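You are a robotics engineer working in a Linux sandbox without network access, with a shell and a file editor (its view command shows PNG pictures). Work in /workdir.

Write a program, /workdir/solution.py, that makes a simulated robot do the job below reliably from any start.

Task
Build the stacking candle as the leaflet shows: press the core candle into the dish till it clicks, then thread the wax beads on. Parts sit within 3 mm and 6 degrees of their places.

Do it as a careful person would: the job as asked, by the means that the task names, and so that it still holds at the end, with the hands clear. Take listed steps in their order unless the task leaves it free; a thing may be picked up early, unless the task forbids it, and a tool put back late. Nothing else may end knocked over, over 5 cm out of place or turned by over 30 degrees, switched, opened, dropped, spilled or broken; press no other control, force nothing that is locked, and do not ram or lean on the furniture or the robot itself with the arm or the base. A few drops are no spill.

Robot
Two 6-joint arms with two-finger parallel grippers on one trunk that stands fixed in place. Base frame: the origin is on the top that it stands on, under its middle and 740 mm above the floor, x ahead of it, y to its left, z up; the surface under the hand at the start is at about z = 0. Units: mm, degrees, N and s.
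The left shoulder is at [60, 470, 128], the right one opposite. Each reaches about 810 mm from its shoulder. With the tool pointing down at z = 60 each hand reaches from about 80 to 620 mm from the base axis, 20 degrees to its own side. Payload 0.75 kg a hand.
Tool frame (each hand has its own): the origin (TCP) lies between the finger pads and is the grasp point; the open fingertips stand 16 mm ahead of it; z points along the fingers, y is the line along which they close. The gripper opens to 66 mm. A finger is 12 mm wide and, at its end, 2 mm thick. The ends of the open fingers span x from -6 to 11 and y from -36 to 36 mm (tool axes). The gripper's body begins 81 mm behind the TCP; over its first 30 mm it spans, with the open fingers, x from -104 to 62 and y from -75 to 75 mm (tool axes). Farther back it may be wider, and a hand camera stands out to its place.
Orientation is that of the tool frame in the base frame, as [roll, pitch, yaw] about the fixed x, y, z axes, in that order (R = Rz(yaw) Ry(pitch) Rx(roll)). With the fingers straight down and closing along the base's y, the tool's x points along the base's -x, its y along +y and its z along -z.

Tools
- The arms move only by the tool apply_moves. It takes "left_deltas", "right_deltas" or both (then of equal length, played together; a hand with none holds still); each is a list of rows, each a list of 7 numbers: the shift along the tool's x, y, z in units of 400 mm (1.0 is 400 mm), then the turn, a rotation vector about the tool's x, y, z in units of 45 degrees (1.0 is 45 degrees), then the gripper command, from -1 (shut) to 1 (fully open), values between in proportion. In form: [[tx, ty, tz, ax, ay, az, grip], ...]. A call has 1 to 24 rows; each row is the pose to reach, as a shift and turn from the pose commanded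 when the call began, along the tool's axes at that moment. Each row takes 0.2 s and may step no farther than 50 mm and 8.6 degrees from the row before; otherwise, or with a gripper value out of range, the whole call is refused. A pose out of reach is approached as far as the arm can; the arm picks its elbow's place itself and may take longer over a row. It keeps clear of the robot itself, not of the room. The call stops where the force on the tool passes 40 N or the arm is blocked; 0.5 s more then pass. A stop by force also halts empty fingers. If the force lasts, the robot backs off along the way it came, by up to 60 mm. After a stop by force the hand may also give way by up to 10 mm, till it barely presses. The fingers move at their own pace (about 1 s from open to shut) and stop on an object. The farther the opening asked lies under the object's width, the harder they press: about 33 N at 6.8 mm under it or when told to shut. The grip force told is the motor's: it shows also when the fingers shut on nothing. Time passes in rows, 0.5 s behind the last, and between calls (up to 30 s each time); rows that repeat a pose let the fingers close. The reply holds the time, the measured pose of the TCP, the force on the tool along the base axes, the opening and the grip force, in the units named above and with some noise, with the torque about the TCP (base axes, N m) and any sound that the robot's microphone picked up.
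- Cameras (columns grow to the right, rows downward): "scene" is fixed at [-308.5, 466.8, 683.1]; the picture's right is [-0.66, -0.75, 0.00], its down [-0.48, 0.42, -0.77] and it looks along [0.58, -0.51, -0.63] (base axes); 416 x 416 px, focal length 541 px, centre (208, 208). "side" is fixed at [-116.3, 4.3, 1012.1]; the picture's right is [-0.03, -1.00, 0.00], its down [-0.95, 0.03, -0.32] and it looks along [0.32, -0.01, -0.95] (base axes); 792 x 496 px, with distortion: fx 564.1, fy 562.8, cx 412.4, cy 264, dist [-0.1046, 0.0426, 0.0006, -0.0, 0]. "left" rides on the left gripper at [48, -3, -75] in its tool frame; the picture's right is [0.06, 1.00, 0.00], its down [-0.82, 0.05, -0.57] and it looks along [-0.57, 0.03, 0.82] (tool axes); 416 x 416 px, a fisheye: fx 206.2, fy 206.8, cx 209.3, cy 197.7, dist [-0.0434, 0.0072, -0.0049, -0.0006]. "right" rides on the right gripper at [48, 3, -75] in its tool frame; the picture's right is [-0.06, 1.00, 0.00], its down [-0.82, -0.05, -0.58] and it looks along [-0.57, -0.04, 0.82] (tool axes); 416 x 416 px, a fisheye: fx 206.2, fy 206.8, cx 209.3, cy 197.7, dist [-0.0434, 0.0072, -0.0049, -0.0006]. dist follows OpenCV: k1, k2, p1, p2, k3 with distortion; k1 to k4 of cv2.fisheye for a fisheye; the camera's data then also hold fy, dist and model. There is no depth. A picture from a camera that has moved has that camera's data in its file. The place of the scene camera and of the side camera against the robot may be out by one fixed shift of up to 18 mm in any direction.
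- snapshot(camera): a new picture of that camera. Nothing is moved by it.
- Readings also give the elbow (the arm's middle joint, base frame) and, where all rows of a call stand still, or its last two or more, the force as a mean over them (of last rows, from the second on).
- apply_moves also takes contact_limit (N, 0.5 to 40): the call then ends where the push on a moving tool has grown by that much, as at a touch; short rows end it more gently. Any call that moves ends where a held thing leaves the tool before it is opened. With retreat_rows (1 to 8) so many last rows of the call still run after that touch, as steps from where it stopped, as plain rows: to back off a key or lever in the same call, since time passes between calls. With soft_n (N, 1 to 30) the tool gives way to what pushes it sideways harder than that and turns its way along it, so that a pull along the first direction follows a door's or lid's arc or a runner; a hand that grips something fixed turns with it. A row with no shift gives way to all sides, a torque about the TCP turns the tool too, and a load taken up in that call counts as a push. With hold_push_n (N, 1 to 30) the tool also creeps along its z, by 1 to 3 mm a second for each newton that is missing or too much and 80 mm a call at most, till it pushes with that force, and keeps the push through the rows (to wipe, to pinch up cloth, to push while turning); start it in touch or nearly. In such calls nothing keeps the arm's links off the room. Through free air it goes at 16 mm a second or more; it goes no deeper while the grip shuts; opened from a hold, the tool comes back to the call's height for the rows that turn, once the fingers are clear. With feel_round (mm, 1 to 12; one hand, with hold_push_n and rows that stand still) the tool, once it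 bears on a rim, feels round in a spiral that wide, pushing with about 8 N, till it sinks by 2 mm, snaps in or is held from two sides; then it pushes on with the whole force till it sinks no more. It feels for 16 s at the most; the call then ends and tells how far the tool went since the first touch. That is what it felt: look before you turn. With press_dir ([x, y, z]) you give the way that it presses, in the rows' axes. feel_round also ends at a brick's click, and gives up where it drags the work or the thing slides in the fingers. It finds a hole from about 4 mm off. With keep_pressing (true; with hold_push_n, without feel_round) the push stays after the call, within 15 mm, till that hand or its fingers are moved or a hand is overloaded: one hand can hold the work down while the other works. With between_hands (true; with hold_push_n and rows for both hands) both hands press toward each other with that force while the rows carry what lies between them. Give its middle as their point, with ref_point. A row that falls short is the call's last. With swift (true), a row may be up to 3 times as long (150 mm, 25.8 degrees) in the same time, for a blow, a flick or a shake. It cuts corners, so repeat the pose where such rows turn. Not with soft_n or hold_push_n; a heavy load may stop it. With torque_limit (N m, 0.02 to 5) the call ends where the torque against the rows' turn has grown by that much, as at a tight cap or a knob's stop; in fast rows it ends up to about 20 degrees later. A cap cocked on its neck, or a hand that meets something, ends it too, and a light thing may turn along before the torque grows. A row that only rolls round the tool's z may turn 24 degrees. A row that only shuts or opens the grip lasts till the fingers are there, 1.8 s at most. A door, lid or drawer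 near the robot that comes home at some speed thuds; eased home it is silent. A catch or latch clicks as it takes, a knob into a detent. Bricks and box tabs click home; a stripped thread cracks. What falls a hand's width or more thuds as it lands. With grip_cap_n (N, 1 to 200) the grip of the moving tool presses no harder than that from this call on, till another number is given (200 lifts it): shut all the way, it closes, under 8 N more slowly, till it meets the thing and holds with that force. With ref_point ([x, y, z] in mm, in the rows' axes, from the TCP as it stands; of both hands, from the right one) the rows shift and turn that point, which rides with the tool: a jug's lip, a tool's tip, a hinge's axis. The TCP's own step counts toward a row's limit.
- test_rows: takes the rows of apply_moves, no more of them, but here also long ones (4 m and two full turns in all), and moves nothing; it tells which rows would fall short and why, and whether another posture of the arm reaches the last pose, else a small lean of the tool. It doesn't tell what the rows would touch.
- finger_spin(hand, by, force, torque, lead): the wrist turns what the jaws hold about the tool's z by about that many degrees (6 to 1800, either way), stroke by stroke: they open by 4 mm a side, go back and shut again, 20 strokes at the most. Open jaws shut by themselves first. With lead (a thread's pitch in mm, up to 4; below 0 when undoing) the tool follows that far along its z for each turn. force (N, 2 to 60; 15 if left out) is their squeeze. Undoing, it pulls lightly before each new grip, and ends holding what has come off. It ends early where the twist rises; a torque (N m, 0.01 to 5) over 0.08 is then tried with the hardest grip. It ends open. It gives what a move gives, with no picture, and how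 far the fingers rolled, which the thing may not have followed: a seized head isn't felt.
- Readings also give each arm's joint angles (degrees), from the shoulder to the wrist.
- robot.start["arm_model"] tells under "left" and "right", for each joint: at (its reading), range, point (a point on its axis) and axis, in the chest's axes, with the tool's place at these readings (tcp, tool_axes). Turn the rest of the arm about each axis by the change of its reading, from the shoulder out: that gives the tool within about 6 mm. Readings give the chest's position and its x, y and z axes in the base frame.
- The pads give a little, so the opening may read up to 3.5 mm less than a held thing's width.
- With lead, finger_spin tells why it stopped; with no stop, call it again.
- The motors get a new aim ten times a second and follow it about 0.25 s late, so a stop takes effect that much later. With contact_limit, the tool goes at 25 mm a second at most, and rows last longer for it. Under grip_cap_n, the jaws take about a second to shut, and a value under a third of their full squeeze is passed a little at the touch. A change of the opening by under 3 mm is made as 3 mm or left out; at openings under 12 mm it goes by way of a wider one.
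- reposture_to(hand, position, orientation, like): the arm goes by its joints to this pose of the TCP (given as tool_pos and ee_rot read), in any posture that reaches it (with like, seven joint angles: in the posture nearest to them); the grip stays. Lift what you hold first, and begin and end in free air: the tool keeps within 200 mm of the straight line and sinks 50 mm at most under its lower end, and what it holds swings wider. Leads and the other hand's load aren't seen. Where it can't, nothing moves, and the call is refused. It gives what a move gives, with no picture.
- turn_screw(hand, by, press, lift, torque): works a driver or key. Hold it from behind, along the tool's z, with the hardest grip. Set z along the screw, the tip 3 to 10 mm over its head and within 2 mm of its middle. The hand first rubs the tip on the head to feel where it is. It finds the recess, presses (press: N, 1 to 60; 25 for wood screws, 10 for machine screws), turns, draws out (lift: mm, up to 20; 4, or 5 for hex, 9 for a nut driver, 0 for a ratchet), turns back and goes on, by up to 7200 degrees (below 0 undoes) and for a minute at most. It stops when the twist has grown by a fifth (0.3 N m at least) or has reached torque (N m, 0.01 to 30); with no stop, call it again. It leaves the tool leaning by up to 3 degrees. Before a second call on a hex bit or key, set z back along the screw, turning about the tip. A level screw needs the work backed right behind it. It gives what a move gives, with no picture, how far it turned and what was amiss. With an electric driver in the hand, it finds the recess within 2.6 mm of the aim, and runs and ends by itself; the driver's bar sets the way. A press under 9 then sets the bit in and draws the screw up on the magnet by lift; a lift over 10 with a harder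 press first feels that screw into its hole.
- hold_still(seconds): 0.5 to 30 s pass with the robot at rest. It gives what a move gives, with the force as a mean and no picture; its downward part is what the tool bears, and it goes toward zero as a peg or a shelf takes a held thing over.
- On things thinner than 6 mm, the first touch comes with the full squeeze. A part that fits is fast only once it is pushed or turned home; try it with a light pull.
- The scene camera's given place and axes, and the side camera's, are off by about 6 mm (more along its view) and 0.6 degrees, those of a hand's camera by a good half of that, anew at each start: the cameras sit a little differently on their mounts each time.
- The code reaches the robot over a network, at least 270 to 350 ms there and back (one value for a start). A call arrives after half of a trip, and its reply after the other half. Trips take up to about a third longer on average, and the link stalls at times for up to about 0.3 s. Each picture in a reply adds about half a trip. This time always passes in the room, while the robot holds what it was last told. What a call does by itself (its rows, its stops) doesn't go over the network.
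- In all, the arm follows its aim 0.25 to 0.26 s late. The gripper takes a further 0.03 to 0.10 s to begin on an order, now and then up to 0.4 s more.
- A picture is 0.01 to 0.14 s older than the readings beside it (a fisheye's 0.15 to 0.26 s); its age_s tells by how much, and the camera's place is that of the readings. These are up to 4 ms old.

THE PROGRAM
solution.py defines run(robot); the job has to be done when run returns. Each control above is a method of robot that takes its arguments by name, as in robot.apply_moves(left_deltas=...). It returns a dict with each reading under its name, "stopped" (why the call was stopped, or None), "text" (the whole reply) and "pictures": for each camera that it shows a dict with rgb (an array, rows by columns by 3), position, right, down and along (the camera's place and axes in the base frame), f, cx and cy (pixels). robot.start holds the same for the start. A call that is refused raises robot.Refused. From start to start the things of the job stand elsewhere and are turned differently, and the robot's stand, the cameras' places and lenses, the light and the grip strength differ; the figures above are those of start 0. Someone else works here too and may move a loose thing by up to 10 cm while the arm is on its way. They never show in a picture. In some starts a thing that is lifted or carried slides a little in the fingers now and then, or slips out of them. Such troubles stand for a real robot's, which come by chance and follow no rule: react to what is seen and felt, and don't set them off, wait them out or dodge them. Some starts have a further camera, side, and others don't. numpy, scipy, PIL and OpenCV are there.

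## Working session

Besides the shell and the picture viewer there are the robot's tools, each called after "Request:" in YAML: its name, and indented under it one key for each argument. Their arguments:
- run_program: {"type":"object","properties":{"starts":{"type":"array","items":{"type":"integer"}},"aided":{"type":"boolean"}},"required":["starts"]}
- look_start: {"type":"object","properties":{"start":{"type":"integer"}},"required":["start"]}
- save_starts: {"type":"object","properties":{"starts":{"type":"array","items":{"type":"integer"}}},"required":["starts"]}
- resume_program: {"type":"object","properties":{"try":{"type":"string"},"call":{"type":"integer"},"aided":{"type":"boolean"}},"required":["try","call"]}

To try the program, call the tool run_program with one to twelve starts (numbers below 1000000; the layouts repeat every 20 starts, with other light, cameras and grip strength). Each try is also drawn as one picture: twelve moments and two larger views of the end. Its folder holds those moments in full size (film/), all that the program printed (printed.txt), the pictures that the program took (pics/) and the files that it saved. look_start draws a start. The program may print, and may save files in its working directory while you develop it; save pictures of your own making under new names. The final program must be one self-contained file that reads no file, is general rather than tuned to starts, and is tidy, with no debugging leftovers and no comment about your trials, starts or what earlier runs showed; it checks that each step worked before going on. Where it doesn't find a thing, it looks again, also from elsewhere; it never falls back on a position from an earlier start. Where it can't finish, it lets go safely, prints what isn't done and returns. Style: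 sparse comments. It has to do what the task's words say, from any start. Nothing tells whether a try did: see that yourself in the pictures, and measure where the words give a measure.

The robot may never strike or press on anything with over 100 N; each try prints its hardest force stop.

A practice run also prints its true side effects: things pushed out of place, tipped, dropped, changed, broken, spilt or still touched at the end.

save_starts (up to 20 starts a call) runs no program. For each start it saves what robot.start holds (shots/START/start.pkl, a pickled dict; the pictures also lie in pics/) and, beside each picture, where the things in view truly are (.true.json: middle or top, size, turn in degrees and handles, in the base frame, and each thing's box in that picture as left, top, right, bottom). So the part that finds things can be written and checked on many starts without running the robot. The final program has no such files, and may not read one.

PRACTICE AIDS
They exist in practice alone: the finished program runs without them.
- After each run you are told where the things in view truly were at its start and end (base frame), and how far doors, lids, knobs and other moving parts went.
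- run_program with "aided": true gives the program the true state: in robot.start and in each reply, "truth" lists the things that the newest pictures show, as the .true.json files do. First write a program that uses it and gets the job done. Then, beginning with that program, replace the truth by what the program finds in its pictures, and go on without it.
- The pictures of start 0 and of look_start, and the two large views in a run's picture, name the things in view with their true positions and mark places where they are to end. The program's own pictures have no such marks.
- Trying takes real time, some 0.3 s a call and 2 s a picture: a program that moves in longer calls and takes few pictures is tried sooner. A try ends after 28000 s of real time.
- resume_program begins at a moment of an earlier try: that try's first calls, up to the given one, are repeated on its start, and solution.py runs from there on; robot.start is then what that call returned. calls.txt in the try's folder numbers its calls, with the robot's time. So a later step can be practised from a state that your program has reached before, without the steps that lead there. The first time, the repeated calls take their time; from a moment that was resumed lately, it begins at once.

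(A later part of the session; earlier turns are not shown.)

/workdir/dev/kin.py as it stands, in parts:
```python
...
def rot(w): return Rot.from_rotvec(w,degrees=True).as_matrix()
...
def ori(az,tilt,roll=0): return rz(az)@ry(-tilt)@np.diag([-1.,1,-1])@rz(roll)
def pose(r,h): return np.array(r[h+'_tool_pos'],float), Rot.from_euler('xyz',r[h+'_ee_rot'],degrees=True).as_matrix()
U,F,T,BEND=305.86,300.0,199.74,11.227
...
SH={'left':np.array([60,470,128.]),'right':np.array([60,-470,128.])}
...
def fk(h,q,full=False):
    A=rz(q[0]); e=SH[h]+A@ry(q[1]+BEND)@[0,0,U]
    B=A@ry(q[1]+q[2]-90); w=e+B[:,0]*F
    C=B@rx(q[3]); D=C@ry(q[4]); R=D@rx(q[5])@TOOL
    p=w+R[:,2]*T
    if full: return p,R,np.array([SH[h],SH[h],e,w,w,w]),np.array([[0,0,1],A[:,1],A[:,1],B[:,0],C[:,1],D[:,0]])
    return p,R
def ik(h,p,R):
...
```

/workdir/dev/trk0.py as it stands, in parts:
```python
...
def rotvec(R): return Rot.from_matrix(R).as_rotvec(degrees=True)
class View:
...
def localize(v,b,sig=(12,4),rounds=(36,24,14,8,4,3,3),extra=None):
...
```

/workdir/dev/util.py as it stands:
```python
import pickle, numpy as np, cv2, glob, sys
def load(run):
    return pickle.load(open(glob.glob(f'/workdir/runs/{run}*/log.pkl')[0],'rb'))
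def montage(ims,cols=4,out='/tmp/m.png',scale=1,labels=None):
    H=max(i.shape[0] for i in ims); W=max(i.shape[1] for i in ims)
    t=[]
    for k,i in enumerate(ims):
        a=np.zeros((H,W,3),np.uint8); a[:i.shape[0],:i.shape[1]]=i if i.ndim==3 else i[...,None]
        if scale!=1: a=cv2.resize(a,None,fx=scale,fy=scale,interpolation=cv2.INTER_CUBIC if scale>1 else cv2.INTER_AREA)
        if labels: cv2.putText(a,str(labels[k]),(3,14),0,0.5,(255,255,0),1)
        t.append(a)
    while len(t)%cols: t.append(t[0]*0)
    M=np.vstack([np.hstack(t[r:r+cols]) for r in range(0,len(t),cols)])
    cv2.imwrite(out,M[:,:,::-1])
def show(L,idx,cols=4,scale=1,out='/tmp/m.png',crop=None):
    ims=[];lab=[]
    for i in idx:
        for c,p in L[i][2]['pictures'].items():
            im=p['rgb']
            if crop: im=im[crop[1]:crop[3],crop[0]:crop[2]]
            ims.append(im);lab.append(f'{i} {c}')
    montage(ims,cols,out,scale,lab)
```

```bash
cd /workdir; cat dev/trk0.py; cat dev/t7.py; cat solution.py
```

```text
import numpy as np, cv2, pickle, glob
from kin import *
def unit(v): return v/np.linalg.norm(v,axis=-1,keepdims=True)
def rotvec(R): return Rot.from_matrix(R).as_rotvec(degrees=True)
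class View:
    def __init__(s,pic):
        s.pic=pic; s.rgb=pic['rgb'].astype('f4'); s.p=np.array(pic['position'],float)
        s.R=Rot.from_matrix(np.array([pic['right'],pic['down'],pic['along']]).T).as_matrix()
        s.f=np.array([pic['f'],pic['fy']]); s.c=np.array([pic['cx'],pic['cy']]); s.k=pic['dist']
    def project(s,X):
        Y=(X-s.p)@s.R; r=np.hypot(Y[...,0],Y[...,1])+1e-9; t=np.minimum(np.arctan2(r,Y[...,2]),1.45); u=t*t; k=s.k
        return Y[...,:2]*(t*(1+u*(k[0]+u*(k[1]+u*(k[2]+u*k[3]))))/r)[...,None]*s.f+s.c
    def rays(s,uv):
        x=(uv-s.c)/s.f; d=np.linalg.norm(x,axis=-1)+1e-9; t=d.copy(); k=s.k
        for _ in range(8): u=t*t; t=d/(1+u*(k[0]+u*(k[1]+u*(k[2]+u*k[3]))))
        return np.concatenate([x*(np.sin(t)/d)[...,None],np.cos(t)[...,None]],-1)@s.R.T
    def sample(s,uv,im=None):
        return cv2.remap(s.rgb if im is None else im,uv[...,0].astype('f4'),uv[...,1].astype('f4'),cv2.INTER_LINEAR)
    def grad(s,X,n):
        return np.stack([((s.project(X+e*.05)-s.project(X-e*.05))*n).sum(-1)*10 for e in np.eye(3)],-1)
def chroma(c):
    a=np.log(c+8); return a[...,0]-a[...,1],a[...,2]-a[...,1]
def board_pts(b):
    C=np.array([[-140,-275],[140,-275],[140,275],[-140,275.]]); X=[];N=[]
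    for i in range(4):
        a,c=C[i],C[(i+1)%4]; n=int(np.linalg.norm(c-a)/7); t=(np.arange(n)+.5)/n
        X.append(a+t[:,None]*(c-a)); d=unit(c-a); N.append(np.tile([d[0],d[1]],(n,1)))
    R=rz(b[2]); X=np.c_[np.vstack(X),np.full(sum(map(len,X)),11.)]@R.T+[b[0],b[1],0]; D=np.c_[np.vstack(N),np.zeros(len(X))]@R.T
    return X,D
def board_edges(v,b,reach):
    X,D=board_pts(b); uv=v.project(X); t=unit(v.project(X+D*.5)-uv); n=np.c_[-t[:,1],t[:,0]]
    ok=(np.linalg.norm(uv-v.c,axis=1)<205)&(uv.min(1)>4)&(uv.max(1)<411)
    X,uv,n=X[ok],uv[ok],n[ok]
    if len(X)<3: return X,n,np.zeros(len(X)),uv
    w=3 if reach<10 else 5
    s=np.arange(-reach-w,reach+w+.1,.5); c=v.sample(uv[:,None]+n[:,None]*s[:,None]); u,vv=chroma(c); V=c.max(-1)
    g=u-0.3*vv; k=2*w; cs=np.cumsum(np.c_[np.zeros(len(g)),g],1); box=(cs[:,k:]-cs[:,:-k])/k
    step=box[:,k+1:]-box[:,:-k-1]
    Vm=cv2.erode(V,np.ones((1,2*k+1),'u1'))[:,k:-k]; gm=cv2.dilate(np.abs(g),np.ones((1,2*k+1),'u1'))[:,k:-k]
    step=np.where((Vm>45)&(gm<1.0)&(box[:,:-k-1]<np.median(g[:,:k])+.1)&(vv[:,k:-k]<0),np.minimum(step,.6),0)
    i=np.argmax(step-0.002*np.abs(s[k:-k]),1); r=np.arange(len(i)); sc=step[r,i]; i=i+k
    win=g[r[:,None],i[:,None]+np.arange(-5,6)]; lo=win[:,:2].mean(1); hi=win[:,6:].max(1)
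    d=np.diff(win,axis=1).clip(0)**2; off=s[i]+((d*np.arange(-4.5,5)).sum(1)/(d.sum(1)+1e-9))*.5
    ok=sc>.09
    return X[ok],n[ok],off[ok],uv[ok]
def localize(v,b,sig=(12,4),rounds=(36,24,14,8,4,3,3),extra=None):
    P=np.diag([sig[0]**-2]*3+[sig[1]**-2]*3); p0,R0=v.p.copy(),v.R.copy()
    for reach in rounds:
        X,n,off,uv=board_edges(v,b,reach)
        if len(X)<15: return None
        g=v.grad(X,n); J=-np.c_[g,np.radians(np.cross(X-v.p,g))]; d0=np.r_[v.p-p0,rotvec(v.R@R0.T)]; d=np.zeros(6)
        for it in range(12):
            sc=max(reach*.5*.75**it,.5); w=1/(1+((off-J@d)/sc)**2)**2/max(sc,.7)**2
            H=J.T@(J*w[:,None]); d=np.linalg.solve(H+P,J.T@(w*off)-P@d0)
        v.p=v.p+d[:3]; v.R=rot(d[3:])@v.R
    e=off-J@d; return H,(np.abs(e)<1).sum(),len(e),np.median(np.abs(e))
def dataset(run):
    L=pickle.load(open(run+'/log.pkl','rb')); out=[]; truth={}
    for i,(n,k,r) in enumerate(L):
        if 'clock' in r: last=r
        for t in r.get('truth',[]): truth[t['name']]=t
        if n=='snapshot' and k['camera'] in('left','right'):
            h=k['camera']; out.append(dict(i=i,h=h,r=last,pic=r['pictures'][h],truth=dict(truth)))
    return out
from util import *; from trk0 import *
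from scipy.optimize import least_squares
np.set_printoptions(precision=2,suppress=True,linewidth=200)
res=pickle.load(open('/tmp/loc.pkl','rb'))
def feats(d,mode):
    h=d['h']; p,R=pose(d['r'],h); q=jq(d["r"],h); _,_,P,A=fk(h,q,True)
    if q is None: return None
    c=d['p0']; J=np.array([np.r_[np.radians(np.cross(a,c-o)),a] for o,a in zip(P,A)]).T
    M=np.zeros((6,6)); M[:3,:3]=R; M[3:,3:]=R
    # gravity torques
    e,w=P[2],P[3]; ms=[((P[0]+e)/2,1.0,2),((e+w)/2,.9,3),(w+R[:,2]*85,.9,6)]
    tau=np.array([sum(np.cross(x-P[j],[0,0,-9.81*m])@A[j]/1000 for x,m,n in ms if j<n) for j in range(6)])
    cols=[J,M]; sg=[[2]*6,[3]*3+[.4]*3]
    if 'flex' in mode: cols.append((J*tau)[:,1:5]); sg.append([.3,.3,1,1])
    if 'base' in mode:
        B=np.eye(6); B[:3,3:]=np.radians(np.cross(np.eye(3),c-SH[h]+[0,0,128])).T; cols.append(B); sg.append([2,2,2,.3,.3,.3])
    if 'gain' in mode: cols.append(J*(q-[0 ,10,80,0,70,0])/57); sg.append([1]*6)
    if 'harm' in mode: cols+= [J*np.sin(np.radians(q)),J*np.cos(np.radians(q))]; sg+=[[1]*6]*2
    if 'len' in mode: cols.append(np.array([np.r_[unit(e-P[0]),0,0,0],np.r_[unit(w-e),0,0,0]]).T); sg.append([2,2])
    if 'lash' in mode:
        F=np.r_[d['r'][h+'_ft_force'],d['r'][h+'_torque']]; t=np.array([np.cross(a,(p-o)/1000)@F[:3]+a@F[3:] for o,a in zip(P,A)])
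        cols.append(J*np.tanh(t/[.3,1,.7,.1,.1,.05])); sg.append([.5]*6)
    return np.hstack(cols),np.concatenate(sg)
for mode in ([],['flex'],['flex','base'],['flex','base','len'],['flex','base','gain'],['flex','base','harm'],['flex','base','lash']):
  allr=[]
  for run,out in res.items():
    out=[d for d in out if d['n']>60 and d['n']>.8*d['m'] and np.linalg.norm(d['p']-d['p0'])<25]
    n=len(feats(out[0],mode)[1]); N=2*n+3; rows=[]
    for d in out:
        Fm,sg=feats(d,mode); A=np.zeros((6,N)); o=0 if d['h']=='left' else n; A[:,o:o+n]=Fm
        A[0,-3]=-1;A[1,-2]=-1;A[5,-1]=-1;A[:3,-1]=-np.radians(np.cross([0,0,1],d['p']-[*d['b'][:2],0]))
        y=np.r_[d['p']-d['p0'],rotvec(d['R']@d['R0'].T)]
        W=np.linalg.inv(np.linalg.inv(d['H']*8+1e-6*np.eye(6))+np.diag([.3]*3+[.06]*3)**2)
        rows.append((A,y,W))
    P=np.diag(np.r_[sg,sg,.4,.4,.4]**-2.); w=np.ones(len(rows))
    for it in range(5):
        x=np.linalg.solve(P+sum(k*A.T@W@A for k,(A,y,W) in zip(w,rows)),sum(k*A.T@W@y for k,(A,y,W) in zip(w,rows)))
        chi=np.array([(y-A@x)@W@(y-A@x) for A,y,W in rows]); w=1/(1+chi/30)
    r=np.array([np.linalg.solve(W+np.diag([3]*3+[1]*3)**-2. if 0 else W+np.diag(np.array([2.]*3+[.5]*3)**-2),W@(y-A@x)) for A,y,W in rows]); allr.append((np.median(chi),*np.sqrt((r**2).mean(0))))
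    if mode==['flex']:
        print(run[-7:],'L',x[:n],'\n        R',x[n:2*n],x[-3:])
  print(mode,np.mean(allr,0))
import numpy as np, pickle, time, os, sys
from scipy.spatial.transform import Rotation as Rot

LOG=[]
def pose(r,h):
    return np.array(r[h+'_tool_pos'],float), Rot.from_euler('xyz',r[h+'_ee_rot'],degrees=True).as_matrix()
def ori(az,tilt,roll=0):
    return (Rot.from_euler('z',az,degrees=True)*Rot.from_euler('y',-tilt,degrees=True)).as_matrix()@np.diag([-1.,1,-1])@Rot.from_euler('z',roll,degrees=True).as_matrix()
class X:
    def __init__(s,robot):
        s.robot=robot; s.r=robot.start; LOG.append(('start',None,robot.start))
        s.cmd={h:(pose(s.r,h)[0],ori(0,0)) for h in ('left','right')}
        s.g={'left':1,'right':1}
    def call(s,name,**k):
        r=getattr(s.robot,name)(**k)
        LOG.append((name,k,r))
        if 'clock' in r: s.r=r
        if r.get('stopped'): print('STOP',r['text'])
        return r
    def snap(s,*cams):
        for c in cams: r=s.call('snapshot',camera=c)
        return r
    def go(s,h,p,R,g=None,hold=1,step=40,**kw):
        p0,R0=s.cmd[h]
        if g is not None: s.g[h]=g
        d=R0.T@(np.array(p)-p0); w=Rot.from_matrix(R0.T@R).as_rotvec(degrees=True)
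        n=int(max(np.linalg.norm(d)/step,np.linalg.norm(w)/8))+1
        rows=[[*(d*i/n/400),*(w*i/n/45),s.g[h]] for i in range(1,n+1)]
        rows+=rows[-1:]*hold
        r=s.call('apply_moves',**{h+'_deltas':[[float(v) for v in x] for x in rows]},**kw)
        s.cmd[h]=(np.array(p,float),R)
        p1,R1=pose(r,h)
        pass
        return r
def run(robot):
    try: main(X(robot))
    finally: pickle.dump(LOG,open('log.pkl','wb'))
def main(x):
    rng=np.random.default_rng(0)
    T={t['name'].split()[0]:np.array(t['centre']) for t in x.r['truth'][::-1] if 'bead' in t['name'] or t['name'] in('core candle','candle dish')}
    SH={'left':np.array([60,470.]),'right':np.array([60,-470.])}
    def az(h,p): d=np.array(p[:2])-SH[h]; return np.degrees(np.arctan2(d[1],d[0]))
    def go(h,p,da=0,tilt=0,snap=True,**k):
        x.go(h,p,ori(az(h,p)+da,tilt),hold=2,**k)
        if snap: x.snap(h)
    for h in SH:
        p=x.cmd[h][0].copy(); p[2]=310; x.go(h,p,ori(0,0))
    go('right',[300,-330,310],snap=False); go('left',[300,400,310],snap=False)
    x.snap('scene','side')
    for h,s in (('left',1),('right',-1)):
        for (px,py,pz,da,t) in [(300,280,310,0,0),(180,220,320,-20,0),(330,160,300,45,0),(400,200,300,0,10),(250,80,300,70,0),(250,60,300,-30,0),(290,40,300,0,30),(280,0,300,-25,35),(300,30,300,30,25),(330,-40,290,0,15)]:
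            go(h,[px,s*py,pz],s*da,t)
        for g in (0.4,-0.3,-0.65,-1,1): go(h,[330,-s*40,290],0,15,g=g) if h=='left' or g in(-1,1) else None
        for n,p in T.items():
            if n in('core',): continue
            if n!='candle' and (p[1]>0)!=(s>0): continue
            if np.hypot(*(p-T['core'])[:2])<135 or p[1]<-270 or p[0]>420 or np.hypot(p[0],p[1])<170: continue
            q=p.copy(); q[2]=290
            da=rng.uniform(-25,25)
            go(h,q,da,0,snap=False)
            q[2]=150; go(h,q,da)
            q[2]=p[2]+50; go(h,q,da)
            if abs(p[1])<150 and (s<0 or p[0]<T['core'][0]-130):
                q[2]=p[2]+65; go(h,q,0,25); go(h,q,da,0,snap=False)
            q[2]=290; go(h,q,da,0,snap=False)
        if s>0:
            c=T['core']; go(h,[c[0],c[1],300],0,0,snap=False); go(h,[c[0],c[1],260],0,0); go(h,[c[0],c[1],260],0,30); go(h,[c[0],c[1],310],0,0,snap=False)
        go(h,[300,s*400,310],snap=False)
```

Request:
look_start:
  start: 0

```text
clock: 0.0
left_tool_pos: [374.9, 350.6, 243.1]
left_ee_rot: [179.7, -0.5, 179.9]
left_ft_force: [-0.2, 1.0, -0.7]
left_torque: [-0.01, 0.01, 0.01]
left_gripper_width: 66.1
left_grip_force: 0.1
left_joint angles: [20.8, -3.9, 0.0, 91.7, -0.1, 92.8, 20.7]
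left_elbow: [96.9, 456.0, 431.0]
right_tool_pos: [395.8, -470.3, 204.5]
right_ee_rot: [-179.9, -0.6, -179.8]
right_ft_force: [-0.5, -0.2, 0.9]
right_torque: [0.05, -0.02, 0.01]
right_gripper_width: 66.1
right_grip_force: 0.1
right_joint angles: [0.0, -3.9, 0.0, 99.1, -0.2, 85.4, -0.2]
right_elbow: [99.2, -470.1, 431.0]
chest position: [0.0, 0.1, 127.9]
chest axes: [[1.0, 0.0, 0.0], [0.0, 1.0, 0.0], [0.0, 0.0, 1.0]]
pictures: runs/008_start0/pics/000_scene.png, runs/008_start0/pics/000_right.png, runs/008_start0/pics/000_left.png, runs/008_start0/pics/000_side.png
```

```bash
cd /workdir; cat shots/0/pics/*scene*.true.json | head -c 3000; ls shots/0/pics; ls runs/007_start0 runs/007_start0/film | head -40
```

```text
{"time_s": 0.0, "things": [{"name": "candle dish", "centre": [296.0, 50.0, 26.0], "size": [132.0, 132.0, 30.0], "yaw": -97.0, "tilt": 0, "foot_top_z": [11.0, 41.0], "box": [119, 214, 193, 267]}, {"name": "pink fluted bead", "centre": [371.0, -245.0, 20.0], "size": [56.0, 56.0, 24.0], "yaw": -133.0, "tilt": 20, "foot_top_z": [-5.0, 45.0], "box": [230, 153, 257, 174]}, {"name": "yellow hexagon bead", "centre": [252.0, -121.0, 21.0], "size": [53.0, 46.0, 20.0], "yaw": -3.0, "tilt": 0, "foot_top_z": [11.0, 31.0], "box": [227, 202, 255, 225]}, {"name": "green ball bead", "centre": [170.0, 33.0, 29.0], "size": [47.0, 47.0, 35.0], "yaw": 17.0, "tilt": 0, "foot_top_z": [11.0, 46.0], "box": [196, 258, 224, 285]}, {"name": "white disc bead", "centre": [162.0, 257.0, 14.0], "size": [54.0, 54.0, 16.0], "yaw": -56.0, "tilt": 16, "foot_top_z": [-3.0, 32.0], "box": [83, 335, 120, 373]}, {"name": "purple square bead", "centre": [207.0, -237.0, 13.0], "size": [36.0, 36.0, 26.0], "yaw": -10.0, "tilt": 0, "foot_top_z": [0.0, 26.0], "box": [285, 191, 311, 214]}, {"name": "orange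 disc bead", "centre": [280.0, 248.0, 19.0], "size": [42.0, 42.0, 16.0], "yaw": -170.0, "tilt": 0, "foot_top_z": [11.0, 27.0], "box": [52, 291, 79, 316]}, {"name": "blue cone bead", "centre": [409.0, -60.0, 25.0], "size": [38.0, 38.0, 28.0], "yaw": -139.0, "tilt": 0, "foot_top_z": [11.0, 39.0], "box": [157, 180, 176, 199]}, {"name": "core candle", "centre": [381.0, 171.0, 113.0], "size": [12.0, 12.0, 205.0], "yaw": -97.0, "tilt": 0, "foot_top_z": [11.0, 216.0], "box": [52, 158, 77, 246]}, {"name": "grooved post", "centre": [408.0, -395.0, 81.0], "size": [16.0, 16.0, 139.0], "yaw": -90.0, "tilt": 0, "foot_top_z": [11.0, 150.0], "box": [273, 82, 287, 135]}, {"name": "grooved post", "centre": [348.0, -395.0, 81.0], "size": [16.0, 16.0, 139.0], "yaw": -90.0, "tilt": 0, "foot_top_z": [11.0, 150.0], "box": [293, 91, 308, 145]}, {"name": "grooved post", "centre": [288.0, -395.0, 81.0], "size": [16.0, 16.0, 139.0], "yaw": -90.0, "tilt": 0, "foot_top_z": [11.0, 150.0], "box": [313, 101, 330, 156]}, {"name": "lantern roof", "centre": [368.0, -520.0, 40.0], "size": [130.0, 130.0, 58.0], "yaw": -90.0, "tilt": 0, "foot_top_z": [11.0, 69.0], "box": [287, 100, 363, 145]}, {"name": "grooved post", "centre": [228.0, -395.0, 81.0], "size": [16.0, 16.0, 139.0], "yaw": -90.0, "tilt": 0, "foot_top_z": [11.0, 150.0], "box": [334, 112, 353, 167]}, {"name": "beeswax candle", "centre": [233.0, -480.0, 43.0], "size": [38.0, 38.0, 64.0], "yaw": -90.0, "tilt": 0, "foot_top_z": [11.0, 75.0], "box": [352, 128, 373, 158]}, {"name": "candle cup", "centre": [233.0, -570.0, 24.0], "size": [46.0, 46.0, 26.0], "yaw": -90.0, "tilt": 0, "foot_top_z": [11.0, 37.0], "box": [374, 125, 396, 143]}]}000_left.json
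000_left.png
000_left.true.json
000_right.json
000_right.png
000_right.true.json
000_scene.json
000_scene.png
000_scene.true.json
000_side.json
000_side.png
000_side.true.json
runs/007_start0:
calls.txt
film
film.png
log.pkl
pics
printed.txt
solution.py

runs/007_start0/film:
00_0s.png
01_13s.png
02_27s.png
03_45s.png
04_62s.png
05_80s.png
06_92s.png
07_111s.png
08_132s.png
09_158s.png
10_176s.png
11_200s.png
```

View /workdir/runs/008_start0/pics/000_side.png

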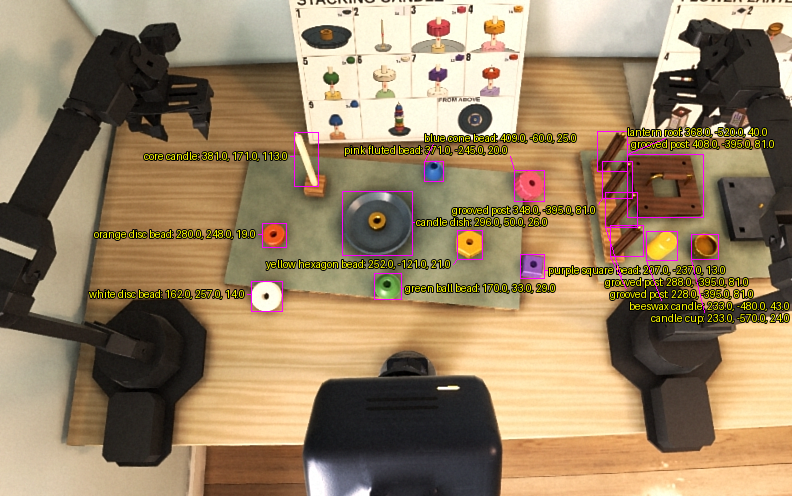

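View /workdir/runs/008_start0/pics/000_scene.png

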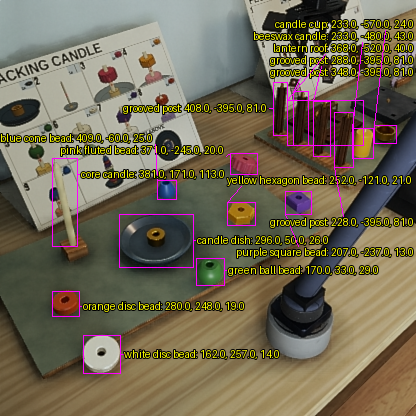

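```bash
mkdir -p /workdir/dev && cd /workdir && cat > dev/ex.py <<'EOF'
import numpy as np, pickle, sys
from trk0 import *
np.set_printoptions(precision=1,suppress=True,linewidth=200)
LOG=[]
LAG=np.array([[-.6,.6],[-2.4,.3],[-2.2,.8],[-.6,.6],[-1.1,.7],[-.5,.5]])
class X:
    def __init__(s,robot):
        s.robot=robot; s.r=robot.start; LOG.append(('start',None,robot.start))
        s.cmd={h:(pose(s.r,h)[0],ori(0,0)) for h in SH}; s.g={'left':1,'right':1}; s.T={}; s.C={h:(np.zeros(3),np.eye(3)) for h in SH}
        s.truth(s.r)
    def truth(s,r):
        for t in r.get('truth',[]): s.T[t['name'].split()[0] if t['name']!='candle dish' else 'dish']=t
    def call(s,name,**k):
        r=getattr(s.robot,name)(**k); LOG.append((name,k,r)); s.truth(r)
        if 'clock' in r: s.r=r
        if r.get('stopped'): print('STOP',r['text'][:400])
        return r
    def snap(s,*cams):
        for c in cams: r=s.call('snapshot',camera=c)
        return r
    def q(s,h): return ik(h,*pose(s.r,h))
    def path(s,h,poses,g=None,hold=2,**kw):
        p0,R0=s.cmd[h]
        if g is not None: s.g[h]=g
        rows=[[*(R0.T@(p-p0)/400),*(rotvec(R0.T@R)/45),s.g[h]] for p,R in poses]; rows+=rows[-1:]*hold
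        r=s.call('apply_moves',**{h+'_deltas':[[float(v) for v in x] for x in rows]},**kw)
        s.cmd[h]=poses[-1]
        if r.get('stopped'):
            for k in SH: s.cmd[k]=pose(r,k)
        if 'out of reach' in r['text']: print('OUT OF REACH',len(LOG)-1)
        return r
    def go(s,h,p,R,step=40,**kw):
        p0,R0=s.cmd[h]; p=np.array(p,float); w=rotvec(R@R0.T); n=int(max(np.linalg.norm(p-p0)/step,np.linalg.norm(w)/8))+1
        return s.path(h,[(p0+(p-p0)*i/n,rot(w*i/n)@R0) for i in range(1,n+1)],**kw)
    def grip(s,h,g,**kw): return s.path(h,[s.cmd[h]],g=g,**kw)
    def servo(s,h,p,R,n=4,step=40,tol=.22,true=True,**kw):
        if true:
            t,C=s.C[h]; p,R=C.T@(np.array(p,float)-t),C.T@R
        qt=ik(h,np.array(p,float),R)
        for it in range(n):
            q=s.q(h); qc=ik(h,*s.cmd[h]); e=qt-q; m=np.abs(e)>tol
            if not m.any(): break
            lag=np.where(e>0,LAG[:,1],LAG[:,0]); cur=qc-q
            if it: lag=np.where(e>0,np.maximum(lag,cur),np.minimum(lag,cur))
            r=s.go(h,*fk(h,np.where(m,qt+lag,qc)),step=step,**kw)
            if r.get('stopped'): break
        p1,R1=pose(s.r,h); print(len(LOG)-1,h,'servo it',it,'err',p1-p,rotvec(R1@R.T),'F',s.r[h+'_ft_force'])
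    def here(s,h):
        t,C=s.C[h]; p,R=pose(s.r,h); return C@p+t,C@R
    def loc(s,h):
        pic=s.snap(h)['pictures'][h]; v=View(pic); p0,R0=v.p.copy(),v.R.copy(); t,C=s.C[h]; v.p=C@v.p+t; v.R=C@v.R
        o=localize(v,s.b)
        if o is None or o[1]<40: print('loc fail'); return
        C=v.R@R0.T; s.C[h]=(v.p-C@p0,C); print(len(LOG)-1,'loc',o[1],o[2],'tcp true',s.here(h)[0],'read',pose(s.r,h)[0],rotvec(C))
    def pt(s,*names):
        for n in names: t=s.T[n]; print('   ',n,t['centre'],'yaw',t['yaw'],'tilt',t['tilt'],t['foot_top_z'])
def az(h,p): d=np.array(p[:2])-SH[h][:2]; return np.degrees(np.arctan2(d[1],d[0]))
def runner(main):
    def run(robot):
        try: main(X(robot))
        finally: pickle.dump(LOG,open('log.pkl','wb'))
    return run
EOF
cat > solution.py <<'EOF'
import sys; sys.path.insert(0,'/workdir/dev')
from ex import *
def main(x):
    D=np.array(x.T['dish']['centre']); x.b=[D[0],D[1],x.T['dish']['yaw']+90]; c=np.array(x.T['core']['centre']); h='left'
    x.go(h,[340,350,300],ori(0,0))
    x.go('right',[330,-300,260],ori(50,30)); x.servo('right',[D[0]-50,D[1]-130,130],ori(75,40),n=1); x.loc('right')
    a=az(h,c)-25; R=ori(a,40); g=np.array([c[0],c[1],150.])
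    x.go(h,g-R[:,2]*110+[0,0,40],R); x.loc(h)
    x.servo(h,g-R[:,2]*50,R); x.loc(h)
    x.servo(h,g+R[:,2]*2,R); x.loc(h)
    x.grip(h,-1); print(x.r['text']); x.loc(h); x.snap('side','scene'); x.pt('core','dish')
    for dz in(15,30,45,70): x.servo(h,g+[0,0,dz],R,n=1); x.snap(h); x.pt('core')
    x.snap('right','side','scene')
    R=ori(az(h,D)-25,40); g=np.array([D[0],D[1],150+50.])
    x.servo(h,g,R); x.loc(h); x.snap('right'); x.pt('core')
    x.servo(h,g,R); x.loc(h); x.snap('right','side','scene'); x.pt('core')
run=runner(main)
EOF
```

```text
(no output)
```

Request:
run_program:
  starts: [0]
  aided: true

```text
start 0: the program ran to its end; ended at 54 s after 45 calls; force stops 0; side effects: sc core is still touched; picture: runs/009_start0/film.png
truly, at the start (base frame, mm): candle dish middle [296.0, 50.0, 26.0], turned -97.0 degrees; pink fluted bead middle [371.0, -245.0, 20.0], turned -133.0 degrees; yellow hexagon bead middle [252.0, -121.0, 21.0], turned -3.0 degrees; green ball bead middle [170.0, 33.0, 29.0], turned 17.0 degrees; white disc bead middle [162.0, 257.0, 14.0], turned -56.0 degrees; purple square bead middle [207.0, -237.0, 13.0], turned -10.0 degrees; orange disc bead middle [280.0, 248.0, 19.0], turned -170.0 degrees; blue cone bead middle [409.0, -60.0, 25.0], turned -139.0 degrees; core candle middle [381.0, 171.0, 113.0], turned -97.0 degrees; grooved post middle [408.0, -395.0, 81.0], turned -90.0 degrees; grooved post middle [348.0, -395.0, 81.0], turned -90.0 degrees; grooved post middle [288.0, -395.0, 81.0], turned -90.0 degrees; lantern roof middle [368.0, -520.0, 40.0], turned -90.0 degrees; grooved post middle [228.0, -395.0, 81.0], turned -90.0 degrees; beeswax candle middle [233.0, -480.0, 43.0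], turned -90.0 degrees; candle cup middle [233.0, -570.0, 24.0], turned -90.0 degrees
truly, at the end (base frame, mm): candle dish middle [296.0, 51.0, 26.0], turned -97.0 degrees; pink fluted bead middle [371.0, -245.0, 20.0], turned -133.0 degrees; yellow hexagon bead middle [252.0, -121.0, 21.0], turned -3.0 degrees; green ball bead middle [170.0, 33.0, 29.0], turned 17.0 degrees; white disc bead middle [161.0, 257.0, 14.0], turned -56.0 degrees; purple square bead middle [207.0, -237.0, 13.0], turned -10.0 degrees; orange disc bead middle [280.0, 248.0, 19.0], turned -170.0 degrees; blue cone bead middle [409.0, -60.0, 25.0], turned -138.0 degrees; core candle middle [289.0, 49.0, 163.0], turned -116.0 degrees; stacking candle work board middle [296.0, 51.0, 17.0], turned -97.0 degrees; stacking candle leaflet middle [582.0, -20.0, 133.0], turned -90.0 degrees; grooved post middle [228.0, -395.0, 81.0], turned -90.0 degrees; grooved post middle [288.0, -395.0, 81.0], turned -90.0 degrees; grooved post middle [348.0, -395.0, 81.0], turned -90.0 degrees; grooved post middle [408.0, -395.0, 81.0], turned -90.0 degrees; beeswax candle middle [233.0, -480.0, 43.0], turned -90.0 degrees
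p true [235.6 -84.1 129.1] read [237.9 -86.3 121.9] [ 2.5  2.1 -4.3]
6 loc 120 126 tcp true [356.5 237.1 283.8] read [354.9 235.3 278.2] [-2.  -1.1  0.1]
10 left servo it 3 err [ 3.2  3.5 -1.7] [0.  0.1 0.5] F [0.8, -1.2, 3.1]
11 loc 81 92 tcp true [371.1 203.2 186.6] read [368.6 205.8 179.6] [-1.1 -0.8  0.9]
15 left servo it 3 err [-8.2 -1.   5.4] [-0.1  0.2 -1.2] F [4.2, -2.6, -2.2]
16 loc 68 75 tcp true [374.6 171.6 150.5] read [369.6 172.  146.1] [-1.2 -0.7  1. ]
clock: 26.9
left_tool_pos: [371.4, 174.3, 146.9]
left_ee_rot: [-179.6, 38.8, 110.3]
left_ft_force: [5.5, -1.2, -0.3]
left_mean force: [5.92, -1.9, -0.36]
left_torque: [0.0, -0.28, 0.14]
left_gripper_width: 10.8
left_grip_force: 32.9
left_joint angles: [33.4, -1.6, 0.0, 116.6, 37.1, 38.4, -60.6]
left_elbow: [102.9, 441.9, 430.1]
right_tool_pos: [238.7, -83.4, 123.4]
right_ee_rot: [-179.4, 38.9, -104.0]
right_ft_force: [-0.1, -1.5, 0.7]
right_mean force: [-0.42, -1.71, 0.65]
right_torque: [-0.04, 0.02, 0.0]
right_gripper_width: 66.1
right_grip_force: 0.1
right_joint angles: [61.1, -2.9, 0.0, 123.3, 22.7, 23.1, -32.7]
right_elbow: [81.0, -431.0, 431.0]
left joints allow a turn about the tool's z of: [110.0, -230.0]
chest position: [0.0, 0.1, 127.9]
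chest axes: [[1.0, 0.0, 0.0], [0.0, 1.0, 0.0], [0.0, 0.0, 1.0]]
18 loc 49 57 tcp true [376.8 173.6 150. ] read [371.4 174.3 146.9] [-1.5 -0.7  0.8]
    core [377.0, 170.0, 114.0] yaw -97.0 tilt 2 [11.0, 216.0]
    dish [296.0, 50.0, 26.0] yaw -97.0 tilt 0 [11.0, 41.0]
21 left servo it 0 err [-0.2 -5.4 18.6] [-0.5 -1.5 -0.8] F [-0.6, -1.0, -4.1]
    core [380.0, 162.0, 147.0] yaw -97.0 tilt 2 [45.0, 250.0]
23 left servo it 0 err [-3.   2.   1.5] [-0.   1.5  0.7] F [-0.9, -0.8, -4.0]
    core [375.0, 169.0, 145.0] yaw -96.0 tilt 3 [43.0, 248.0]
25 left servo it 0 err [-2.3 -4.  18.9] [-0.5 -1.7 -1. ] F [0.0, 0.3, -4.5]
    core [378.0, 162.0, 178.0] yaw -98.0 tilt 2 [75.0, 280.0]
27 left servo it 0 err [ 4.6  1.7 10.8] [ 0.2 -1.   0.2] F [-6.6, 2.9, -4.0]
    core [384.0, 167.0, 195.0] yaw -97.0 tilt 2 [92.0, 297.0]
35 left servo it 3 err [ 7.  -5.5 18.8] [-2.  -1.5  1.2] F [-0.6, 1.1, -3.4]
36 loc 78 87 tcp true [298.2  44.3 218.4] read [296.5  45.  213.5] [-1.9 -0.3  0.4]
    core [299.0, 38.0, 181.0] yaw -113.0 tilt 1 [79.0, 284.0]
41 left servo it 3 err [-6.2  2.5  0.9] [ 1.1 -0.6 -1.6] F [2.9, -3.2, -1.4]
42 loc 77 88 tcp true [289.6  51.5 200.6] read [288.   53.9 196.2] [-1.9 -0.2  0.4]
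    core [289.0, 49.0, 163.0] yaw -116.0 tilt 4 [61.0, 266.0]
```

```bash
cd /workdir/dev && cat > lag.py <<'EOF'
import sys
from util import *; from trk0 import *
np.set_printoptions(precision=2,suppress=True,linewidth=220,formatter={'float':lambda v:f'{v:6.2f}'})
L=load(sys.argv[1]); h=sys.argv[2]
r=L[0][2]; cmd=(pose(r,h)[0],ori(0,0)); q0=ik(h,*pose(r,h)); qc0=ik(h,*cmd)
for i,(n,k,r) in enumerate(L):
    if n!='apply_moves' or h+'_deltas' not in k: continue
    row=np.array(k[h+'_deltas'][-1]); cmd=(cmd[0]+cmd[1]@row[:3]*400,cmd[1]@rot(row[3:6]*45))
    q=ik(h,*pose(r,h)); qc=ik(h,*cmd)
    print(f'{i:3d} n{len(k[h+"_deltas"]):2d} dqc',qc-qc0,'dq',q-q0,'qc-q',qc-q, 'S' if r['stopped'] else '')
    if r['stopped']: cmd=pose(r,h); qc=ik(h,*cmd)
    q0,qc0=q,qc
EOF
python3 lag.py 009 left
```

```text
  1 n 4 dqc [ -2.43  -4.70  -5.89   0.00  10.59  -2.43] dq [ -2.58  -3.70  -5.55   0.08  10.28  -2.44] qc-q [  0.21  -1.37   0.08  -0.19  -0.31  -0.04] 
  5 n12 dqc [ -1.72  -7.57  21.31 -30.07 -41.62  74.41] dq [ -2.00  -8.68  20.19 -29.21 -41.19  73.34] qc-q [  0.49  -0.26   1.20  -1.05  -0.75   1.03] 
  7 n 5 dqc [ -6.28   8.94   9.44  -2.59 -17.22   4.23] dq [ -5.76   8.69   9.52  -2.98 -16.86   4.66] qc-q [ -0.03  -0.02   1.12  -0.67  -1.11   0.61] 
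  8 n 3 dqc [  1.20  -2.70   0.32  -0.00   0.00   0.00] dq [  0.92  -1.54   0.78  -0.06  -0.29   0.17] qc-q [  0.25  -1.18   0.66  -0.62  -0.82   0.44] 
  9 n 3 dqc [ -1.20   2.70  -3.32   0.00   1.80  -0.00] dq [ -0.91   1.40  -2.29  -0.20   1.25   0.03] qc-q [ -0.04   0.12  -0.37  -0.42  -0.27   0.41] 
 10 n 3 dqc [  1.20  -0.00   3.00  -0.00  -1.80   0.00] dq [  1.30   0.02   1.93  -0.10  -1.04   0.33] qc-q [ -0.14   0.10   0.69  -0.32  -1.03   0.08] 
 12 n 4 dqc [ -3.94   7.65   0.00  -5.41  -7.82   5.46] dq [ -3.10   7.62   0.07  -5.32  -7.59   5.65] qc-q [ -0.97   0.13   0.62  -0.41  -1.26  -0.11] 
 13 n 3 dqc [ -0.37  -0.00   0.00  -0.00  -0.00  -1.00] dq [ -0.60   0.04  -0.01   0.22  -0.11  -1.10] qc-q [ -0.74   0.08   0.63  -0.63  -1.15  -0.01] 
 14 n 3 dqc [  1.57  -0.00  -0.00   0.00   0.00   1.00] dq [  0.86   0.07   0.13   0.03  -0.54   0.57] qc-q [ -0.03   0.02   0.50  -0.66  -0.61   0.42] 
 15 n 3 dqc [ -1.20  -2.70   0.00  -0.00   1.80  -0.00] dq [ -1.11  -1.50   0.12   0.11   1.75  -0.13] qc-q [ -0.12  -1.18   0.38  -0.76  -0.56   0.55] 
 17 n 3 dqc [  0.00   0.00   0.00   0.00   0.00   0.00] dq [  0.38  -0.17   0.08   0.02  -0.06   0.32] qc-q [ -0.50  -1.01   0.30  -0.78  -0.50   0.23] 
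 21 n 4 dqc [ -0.70  -1.80  -5.31   5.32   3.01  -6.24] dq [ -1.37  -1.55  -4.85   5.57   3.14  -7.12] qc-q [  0.18  -1.27  -0.16  -1.03  -0.63   1.11] 
 23 n 3 dqc [  1.16   0.00   0.00  -0.00   2.43  -2.40] dq [  0.94  -0.15  -0.03   0.27   2.44  -2.35] qc-q [  0.40  -1.12  -0.12  -1.30  -0.65   1.06] 
 25 n 3 dqc [ -1.24  -1.72  -4.07   3.35   2.46  -2.18] dq [ -1.00  -1.79  -3.73   2.67   2.35  -1.49] qc-q [  0.17  -1.05  -0.46  -0.62  -0.53   0.37] 
 27 n 3 dqc [  1.14   1.70  -3.79   2.18   4.16  -3.23] dq [  0.97   0.12  -3.81   2.25   4.04  -3.24] qc-q [  0.33   0.53  -0.44  -0.69  -0.41   0.39] 
 32 n 7 dqc [-19.91   8.57  -5.87  -2.26  -4.44   1.56] dq [-19.45   9.77  -7.09  -1.88  -3.92   1.25] qc-q [ -0.12  -0.67   0.79  -1.07  -0.92   0.70] 
 33 n 3 dqc [  1.20  -2.70   3.00  -0.47   0.00  -0.00] dq [  0.95  -1.23   2.71  -0.75  -0.19   0.39] qc-q [  0.13  -2.14   1.07  -0.78  -0.73   0.31] 
 34 n 3 dqc [ -1.20   2.70   0.27   1.67   1.80  -0.00] dq [ -1.02   0.65   0.77   1.34   1.35   0.17] qc-q [ -0.05  -0.09   0.58  -0.45  -0.28   0.14] 
 35 n 4 dqc [  1.20  -2.70  -3.27  -1.20  -1.80  -1.00] dq [  0.57  -0.90  -2.60  -0.36  -1.46  -1.85] qc-q [  0.58  -1.89  -0.09  -1.30  -0.63   0.99] 
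 38 n 4 dqc [  0.29   2.99   2.33   2.21   2.09   0.42] dq [  0.65   1.36   1.46   1.31   1.67   1.07] qc-q [  0.21  -0.26   0.78  -0.41  -0.20   0.35] 
 39 n 3 dqc [ -1.20  -2.70   0.00  -1.20  -1.80  -0.00] dq [ -1.03  -1.11   0.07  -0.38  -1.07  -0.44] qc-q [  0.04  -1.85   0.71  -1.22  -0.94   0.79] 
 40 n 3 dqc [  1.20   2.70   0.00  -0.62  -0.00   0.29] dq [  0.91   0.89   0.02  -1.05  -0.14   0.41] qc-q [  0.34  -0.04   0.69  -0.80  -0.79   0.66] 
 41 n 3 dqc [ -1.20  -2.70   0.00   1.82   1.80  -0.00] dq [ -0.86  -0.95   0.06   1.59   1.44   0.17] qc-q [ -0.01  -1.79   0.63  -0.56  -0.44   0.50] 
```

```bash
cd /workdir && cat > solution.py <<'EOF'
import sys; sys.path.insert(0,'/workdir/dev')
from ex import *
def both(x,qs,hold=1):
    kw={}
    for h in SH:
        p0,R0=x.cmd[h]; P=[fk(h,q) for q in qs[h]]
        rows=[[*(R0.T@(p-p0)/400),*(rotvec(R0.T@R)/45),1] for p,R in P]; rows+=rows[-1:]*hold
        kw[h+'_deltas']=[[float(v) for v in r] for r in rows]; x.cmd[h]=P[-1]
    return x.call('apply_moves',**kw)
def main(x):
    rng=np.random.default_rng(1); base={}
    for h,p,R in(('left',[330,200,330],ori(-25,35)),('right',[300,-130,200],ori(80,35))):
        if h=='right': x.go(h,[330,-300,260],ori(50,30))
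        else: x.go(h,[340,350,320],ori(0,0))
        x.go(h,p,R)
        r=x.call('reposture_to',hand=h,position=[float(v) for v in p],orientation=[float(v) for v in Rot.from_matrix(R).as_euler('xyz',degrees=True)],like=x.r[h+'_joint angles'])
        print(r['text'][:200],pose(r,h)[0]-p); base[h]=ik(h,*x.cmd[h])
    for k in range(90):
        amp=[5,2.5,1.2][k%3]; n=[3,8,14][k//30]; t=np.arange(1,n+1)/n; t=np.sin(t*np.pi/2) if n<4 else 1-(1-t)**2; qs={}
        for h in SH:
            q=ik(h,*x.cmd[h]); d=rng.uniform(-amp,amp,6)*[.6,.6,.6,1,1,1]-.3*(q-base[h])*(k%3==0)
            qs[h]=q+d*t[:,None]
        both(x,qs,hold=1)
run=runner(main)
EOF
```

```text
(no output)
```

Request:
run_program:
  starts: [0]
  aided: true

```text
start 0: the program ran to its end; ended at 257 s after 96 calls; force stops 0; side effects: none; picture: runs/010_start0/film.png
truly, at the start (base frame, mm): candle dish middle [296.0, 50.0, 26.0], turned -97.0 degrees; pink fluted bead middle [371.0, -245.0, 20.0], turned -133.0 degrees; yellow hexagon bead middle [252.0, -121.0, 21.0], turned -3.0 degrees; green ball bead middle [170.0, 33.0, 29.0], turned 17.0 degrees; white disc bead middle [162.0, 257.0, 14.0], turned -56.0 degrees; purple square bead middle [207.0, -237.0, 13.0], turned -10.0 degrees; orange disc bead middle [280.0, 248.0, 19.0], turned -170.0 degrees; blue cone bead middle [409.0, -60.0, 25.0], turned -139.0 degrees; core candle middle [381.0, 171.0, 113.0], turned -97.0 degrees; grooved post middle [408.0, -395.0, 81.0], turned -90.0 degrees; grooved post middle [348.0, -395.0, 81.0], turned -90.0 degrees; grooved post middle [288.0, -395.0, 81.0], turned -90.0 degrees; lantern roof middle [368.0, -520.0, 40.0], turned -90.0 degrees; grooved post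 middle [228.0, -395.0, 81.0], turned -90.0 degrees; beeswax candle middle [233.0, -480.0, 43.0], turned -90.0 degrees; candle cup middle [233.0, -570.0, 24.0], turned -90.0 degrees
truly, at the end (base frame, mm): candle dish middle [296.0, 50.0, 26.0], turned -97.0 degrees; pink fluted bead middle [371.0, -245.0, 20.0], turned -133.0 degrees; yellow hexagon bead middle [252.0, -121.0, 21.0], turned -3.0 degrees; green ball bead middle [170.0, 33.0, 29.0], turned 17.0 degrees; white disc bead middle [162.0, 257.0, 14.0], turned -56.0 degrees; purple square bead middle [207.0, -237.0, 13.0], turned -10.0 degrees; orange disc bead middle [280.0, 248.0, 19.0], turned -170.0 degrees; blue cone bead middle [409.0, -60.0, 25.0], turned -139.0 degrees; core candle middle [381.0, 171.0, 113.0], turned -97.0 degrees; stacking candle work board middle [296.0, 50.0, 17.0], turned -97.0 degrees; grooved post middle [288.0, -395.0, 81.0], turned -90.0 degrees; grooved post middle [228.0, -395.0, 81.0], turned -90.0 degrees; grooved post middle [348.0, -395.0, 81.0], turned -90.0 degrees; grooved post middle [408.0, -395.0, 81.0], turned -90.0 degrees; stacking candle leaflet middle [582.0, -20.0, 133.0], turned -90.0 degrees; beeswax candle middle [233.0, -480.0, 43.0], turned -90.0 degrees
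clock: 5.2
left_tool_pos: [331.7, 196.2, 320.1]
left_ee_rot: [179.0, 33.4, 154.2]
left_ft_force: [2.1, -5.6, 4.9]
left_torque: [0.17, 0.1, 0.09]
left_gripper_width: 66.1
left_grip_force: 0.1
left_join [ 1.7 -3.8 -9.9]
clock: 11.4
left_tool_pos: [331.6, 196.7, 319.2]
left_ee_rot: [179.0, 33.4, 154.3]
left_ft_force: [2.0, -4.1, 2.2]
left_torque: [0.16, 0.08, 0.08]
left_gripper_width: 66.1
left_grip_force: 0.2
left_jo [-2.4 -2.5 -4.7]
```

```bash
cd /workdir/dev && cat > lag2.py <<'EOF'
import sys
from util import *; from trk0 import *
L=load(sys.argv[1]); D={}
for h in SH:
    r=L[0][2]; cmd=(pose(r,h)[0],ori(0,0)); q0=ik(h,*pose(r,h)); qc0=ik(h,*cmd); out=[]
    for i,(n,k,r) in enumerate(L):
        if n=='reposture_to' and k['hand']==h:
            cmd=(np.array(k['position']),Rot.from_euler('xyz',k['orientation'],degrees=True).as_matrix()); qc0=ik(h,*cmd); q0=ik(h,*pose(r,h)); print(h,np.round(qc0-q0,2), np.round(qc0-ik(h,*pose(L[i-1][2],h)),2))
        if n!='apply_moves' or h+'_deltas' not in k: continue
        row=np.array(k[h+'_deltas'][-1]); cmd=(cmd[0]+cmd[1]@row[:3]*400,cmd[1]@rot(row[3:6]*45))
        q=ik(h,*pose(r,h)); qc=ik(h,*cmd)
        if i>6: out.append((qc-qc0,q-q0,qc-q,np.full(6,len(k[h+'_deltas']))))
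        q0,qc0=q,qc
    D[h]=np.array(out)
W=260; M=np.full((2*W*1,6*W,3),255,np.uint8)
for a,h in enumerate(SH):
    for j in range(6):
        ox,oy=j*W+W//2,a*W+W//2
        for t in range(-3,4):
            cv2.line(M,(ox-120,oy+t*40),(ox+120,oy+t*40),(220,220,220) if t else (0,0,0)); cv2.line(M,(ox+t*40,oy-120),(ox+t*40,oy+120),(220,220,220) if t else (0,0,0))
        for d in D[h]:
            cv2.circle(M,(int(ox+np.clip(d[1,j],-3,3)*40),int(oy-d[2,j]*40)),2,{4:(0,0,255),9:(0,160,0),15:(255,0,0)}[int(d[3,j])],-1)
cv2.imwrite('/tmp/m.png',M)
EOF
python3 lag2.py 010
```

```text
left [ 0.1  -1.44  0.05  0.13 -0.36 -0.27] [ 0.37 -1.49  1.37 -0.13 -1.55 -0.22]
right [ 0.03 -0.09 -0.48  0.12 -0.52  0.21] [-0.04  0.79 -0.64  0.87 -1.07 -0.56]
```

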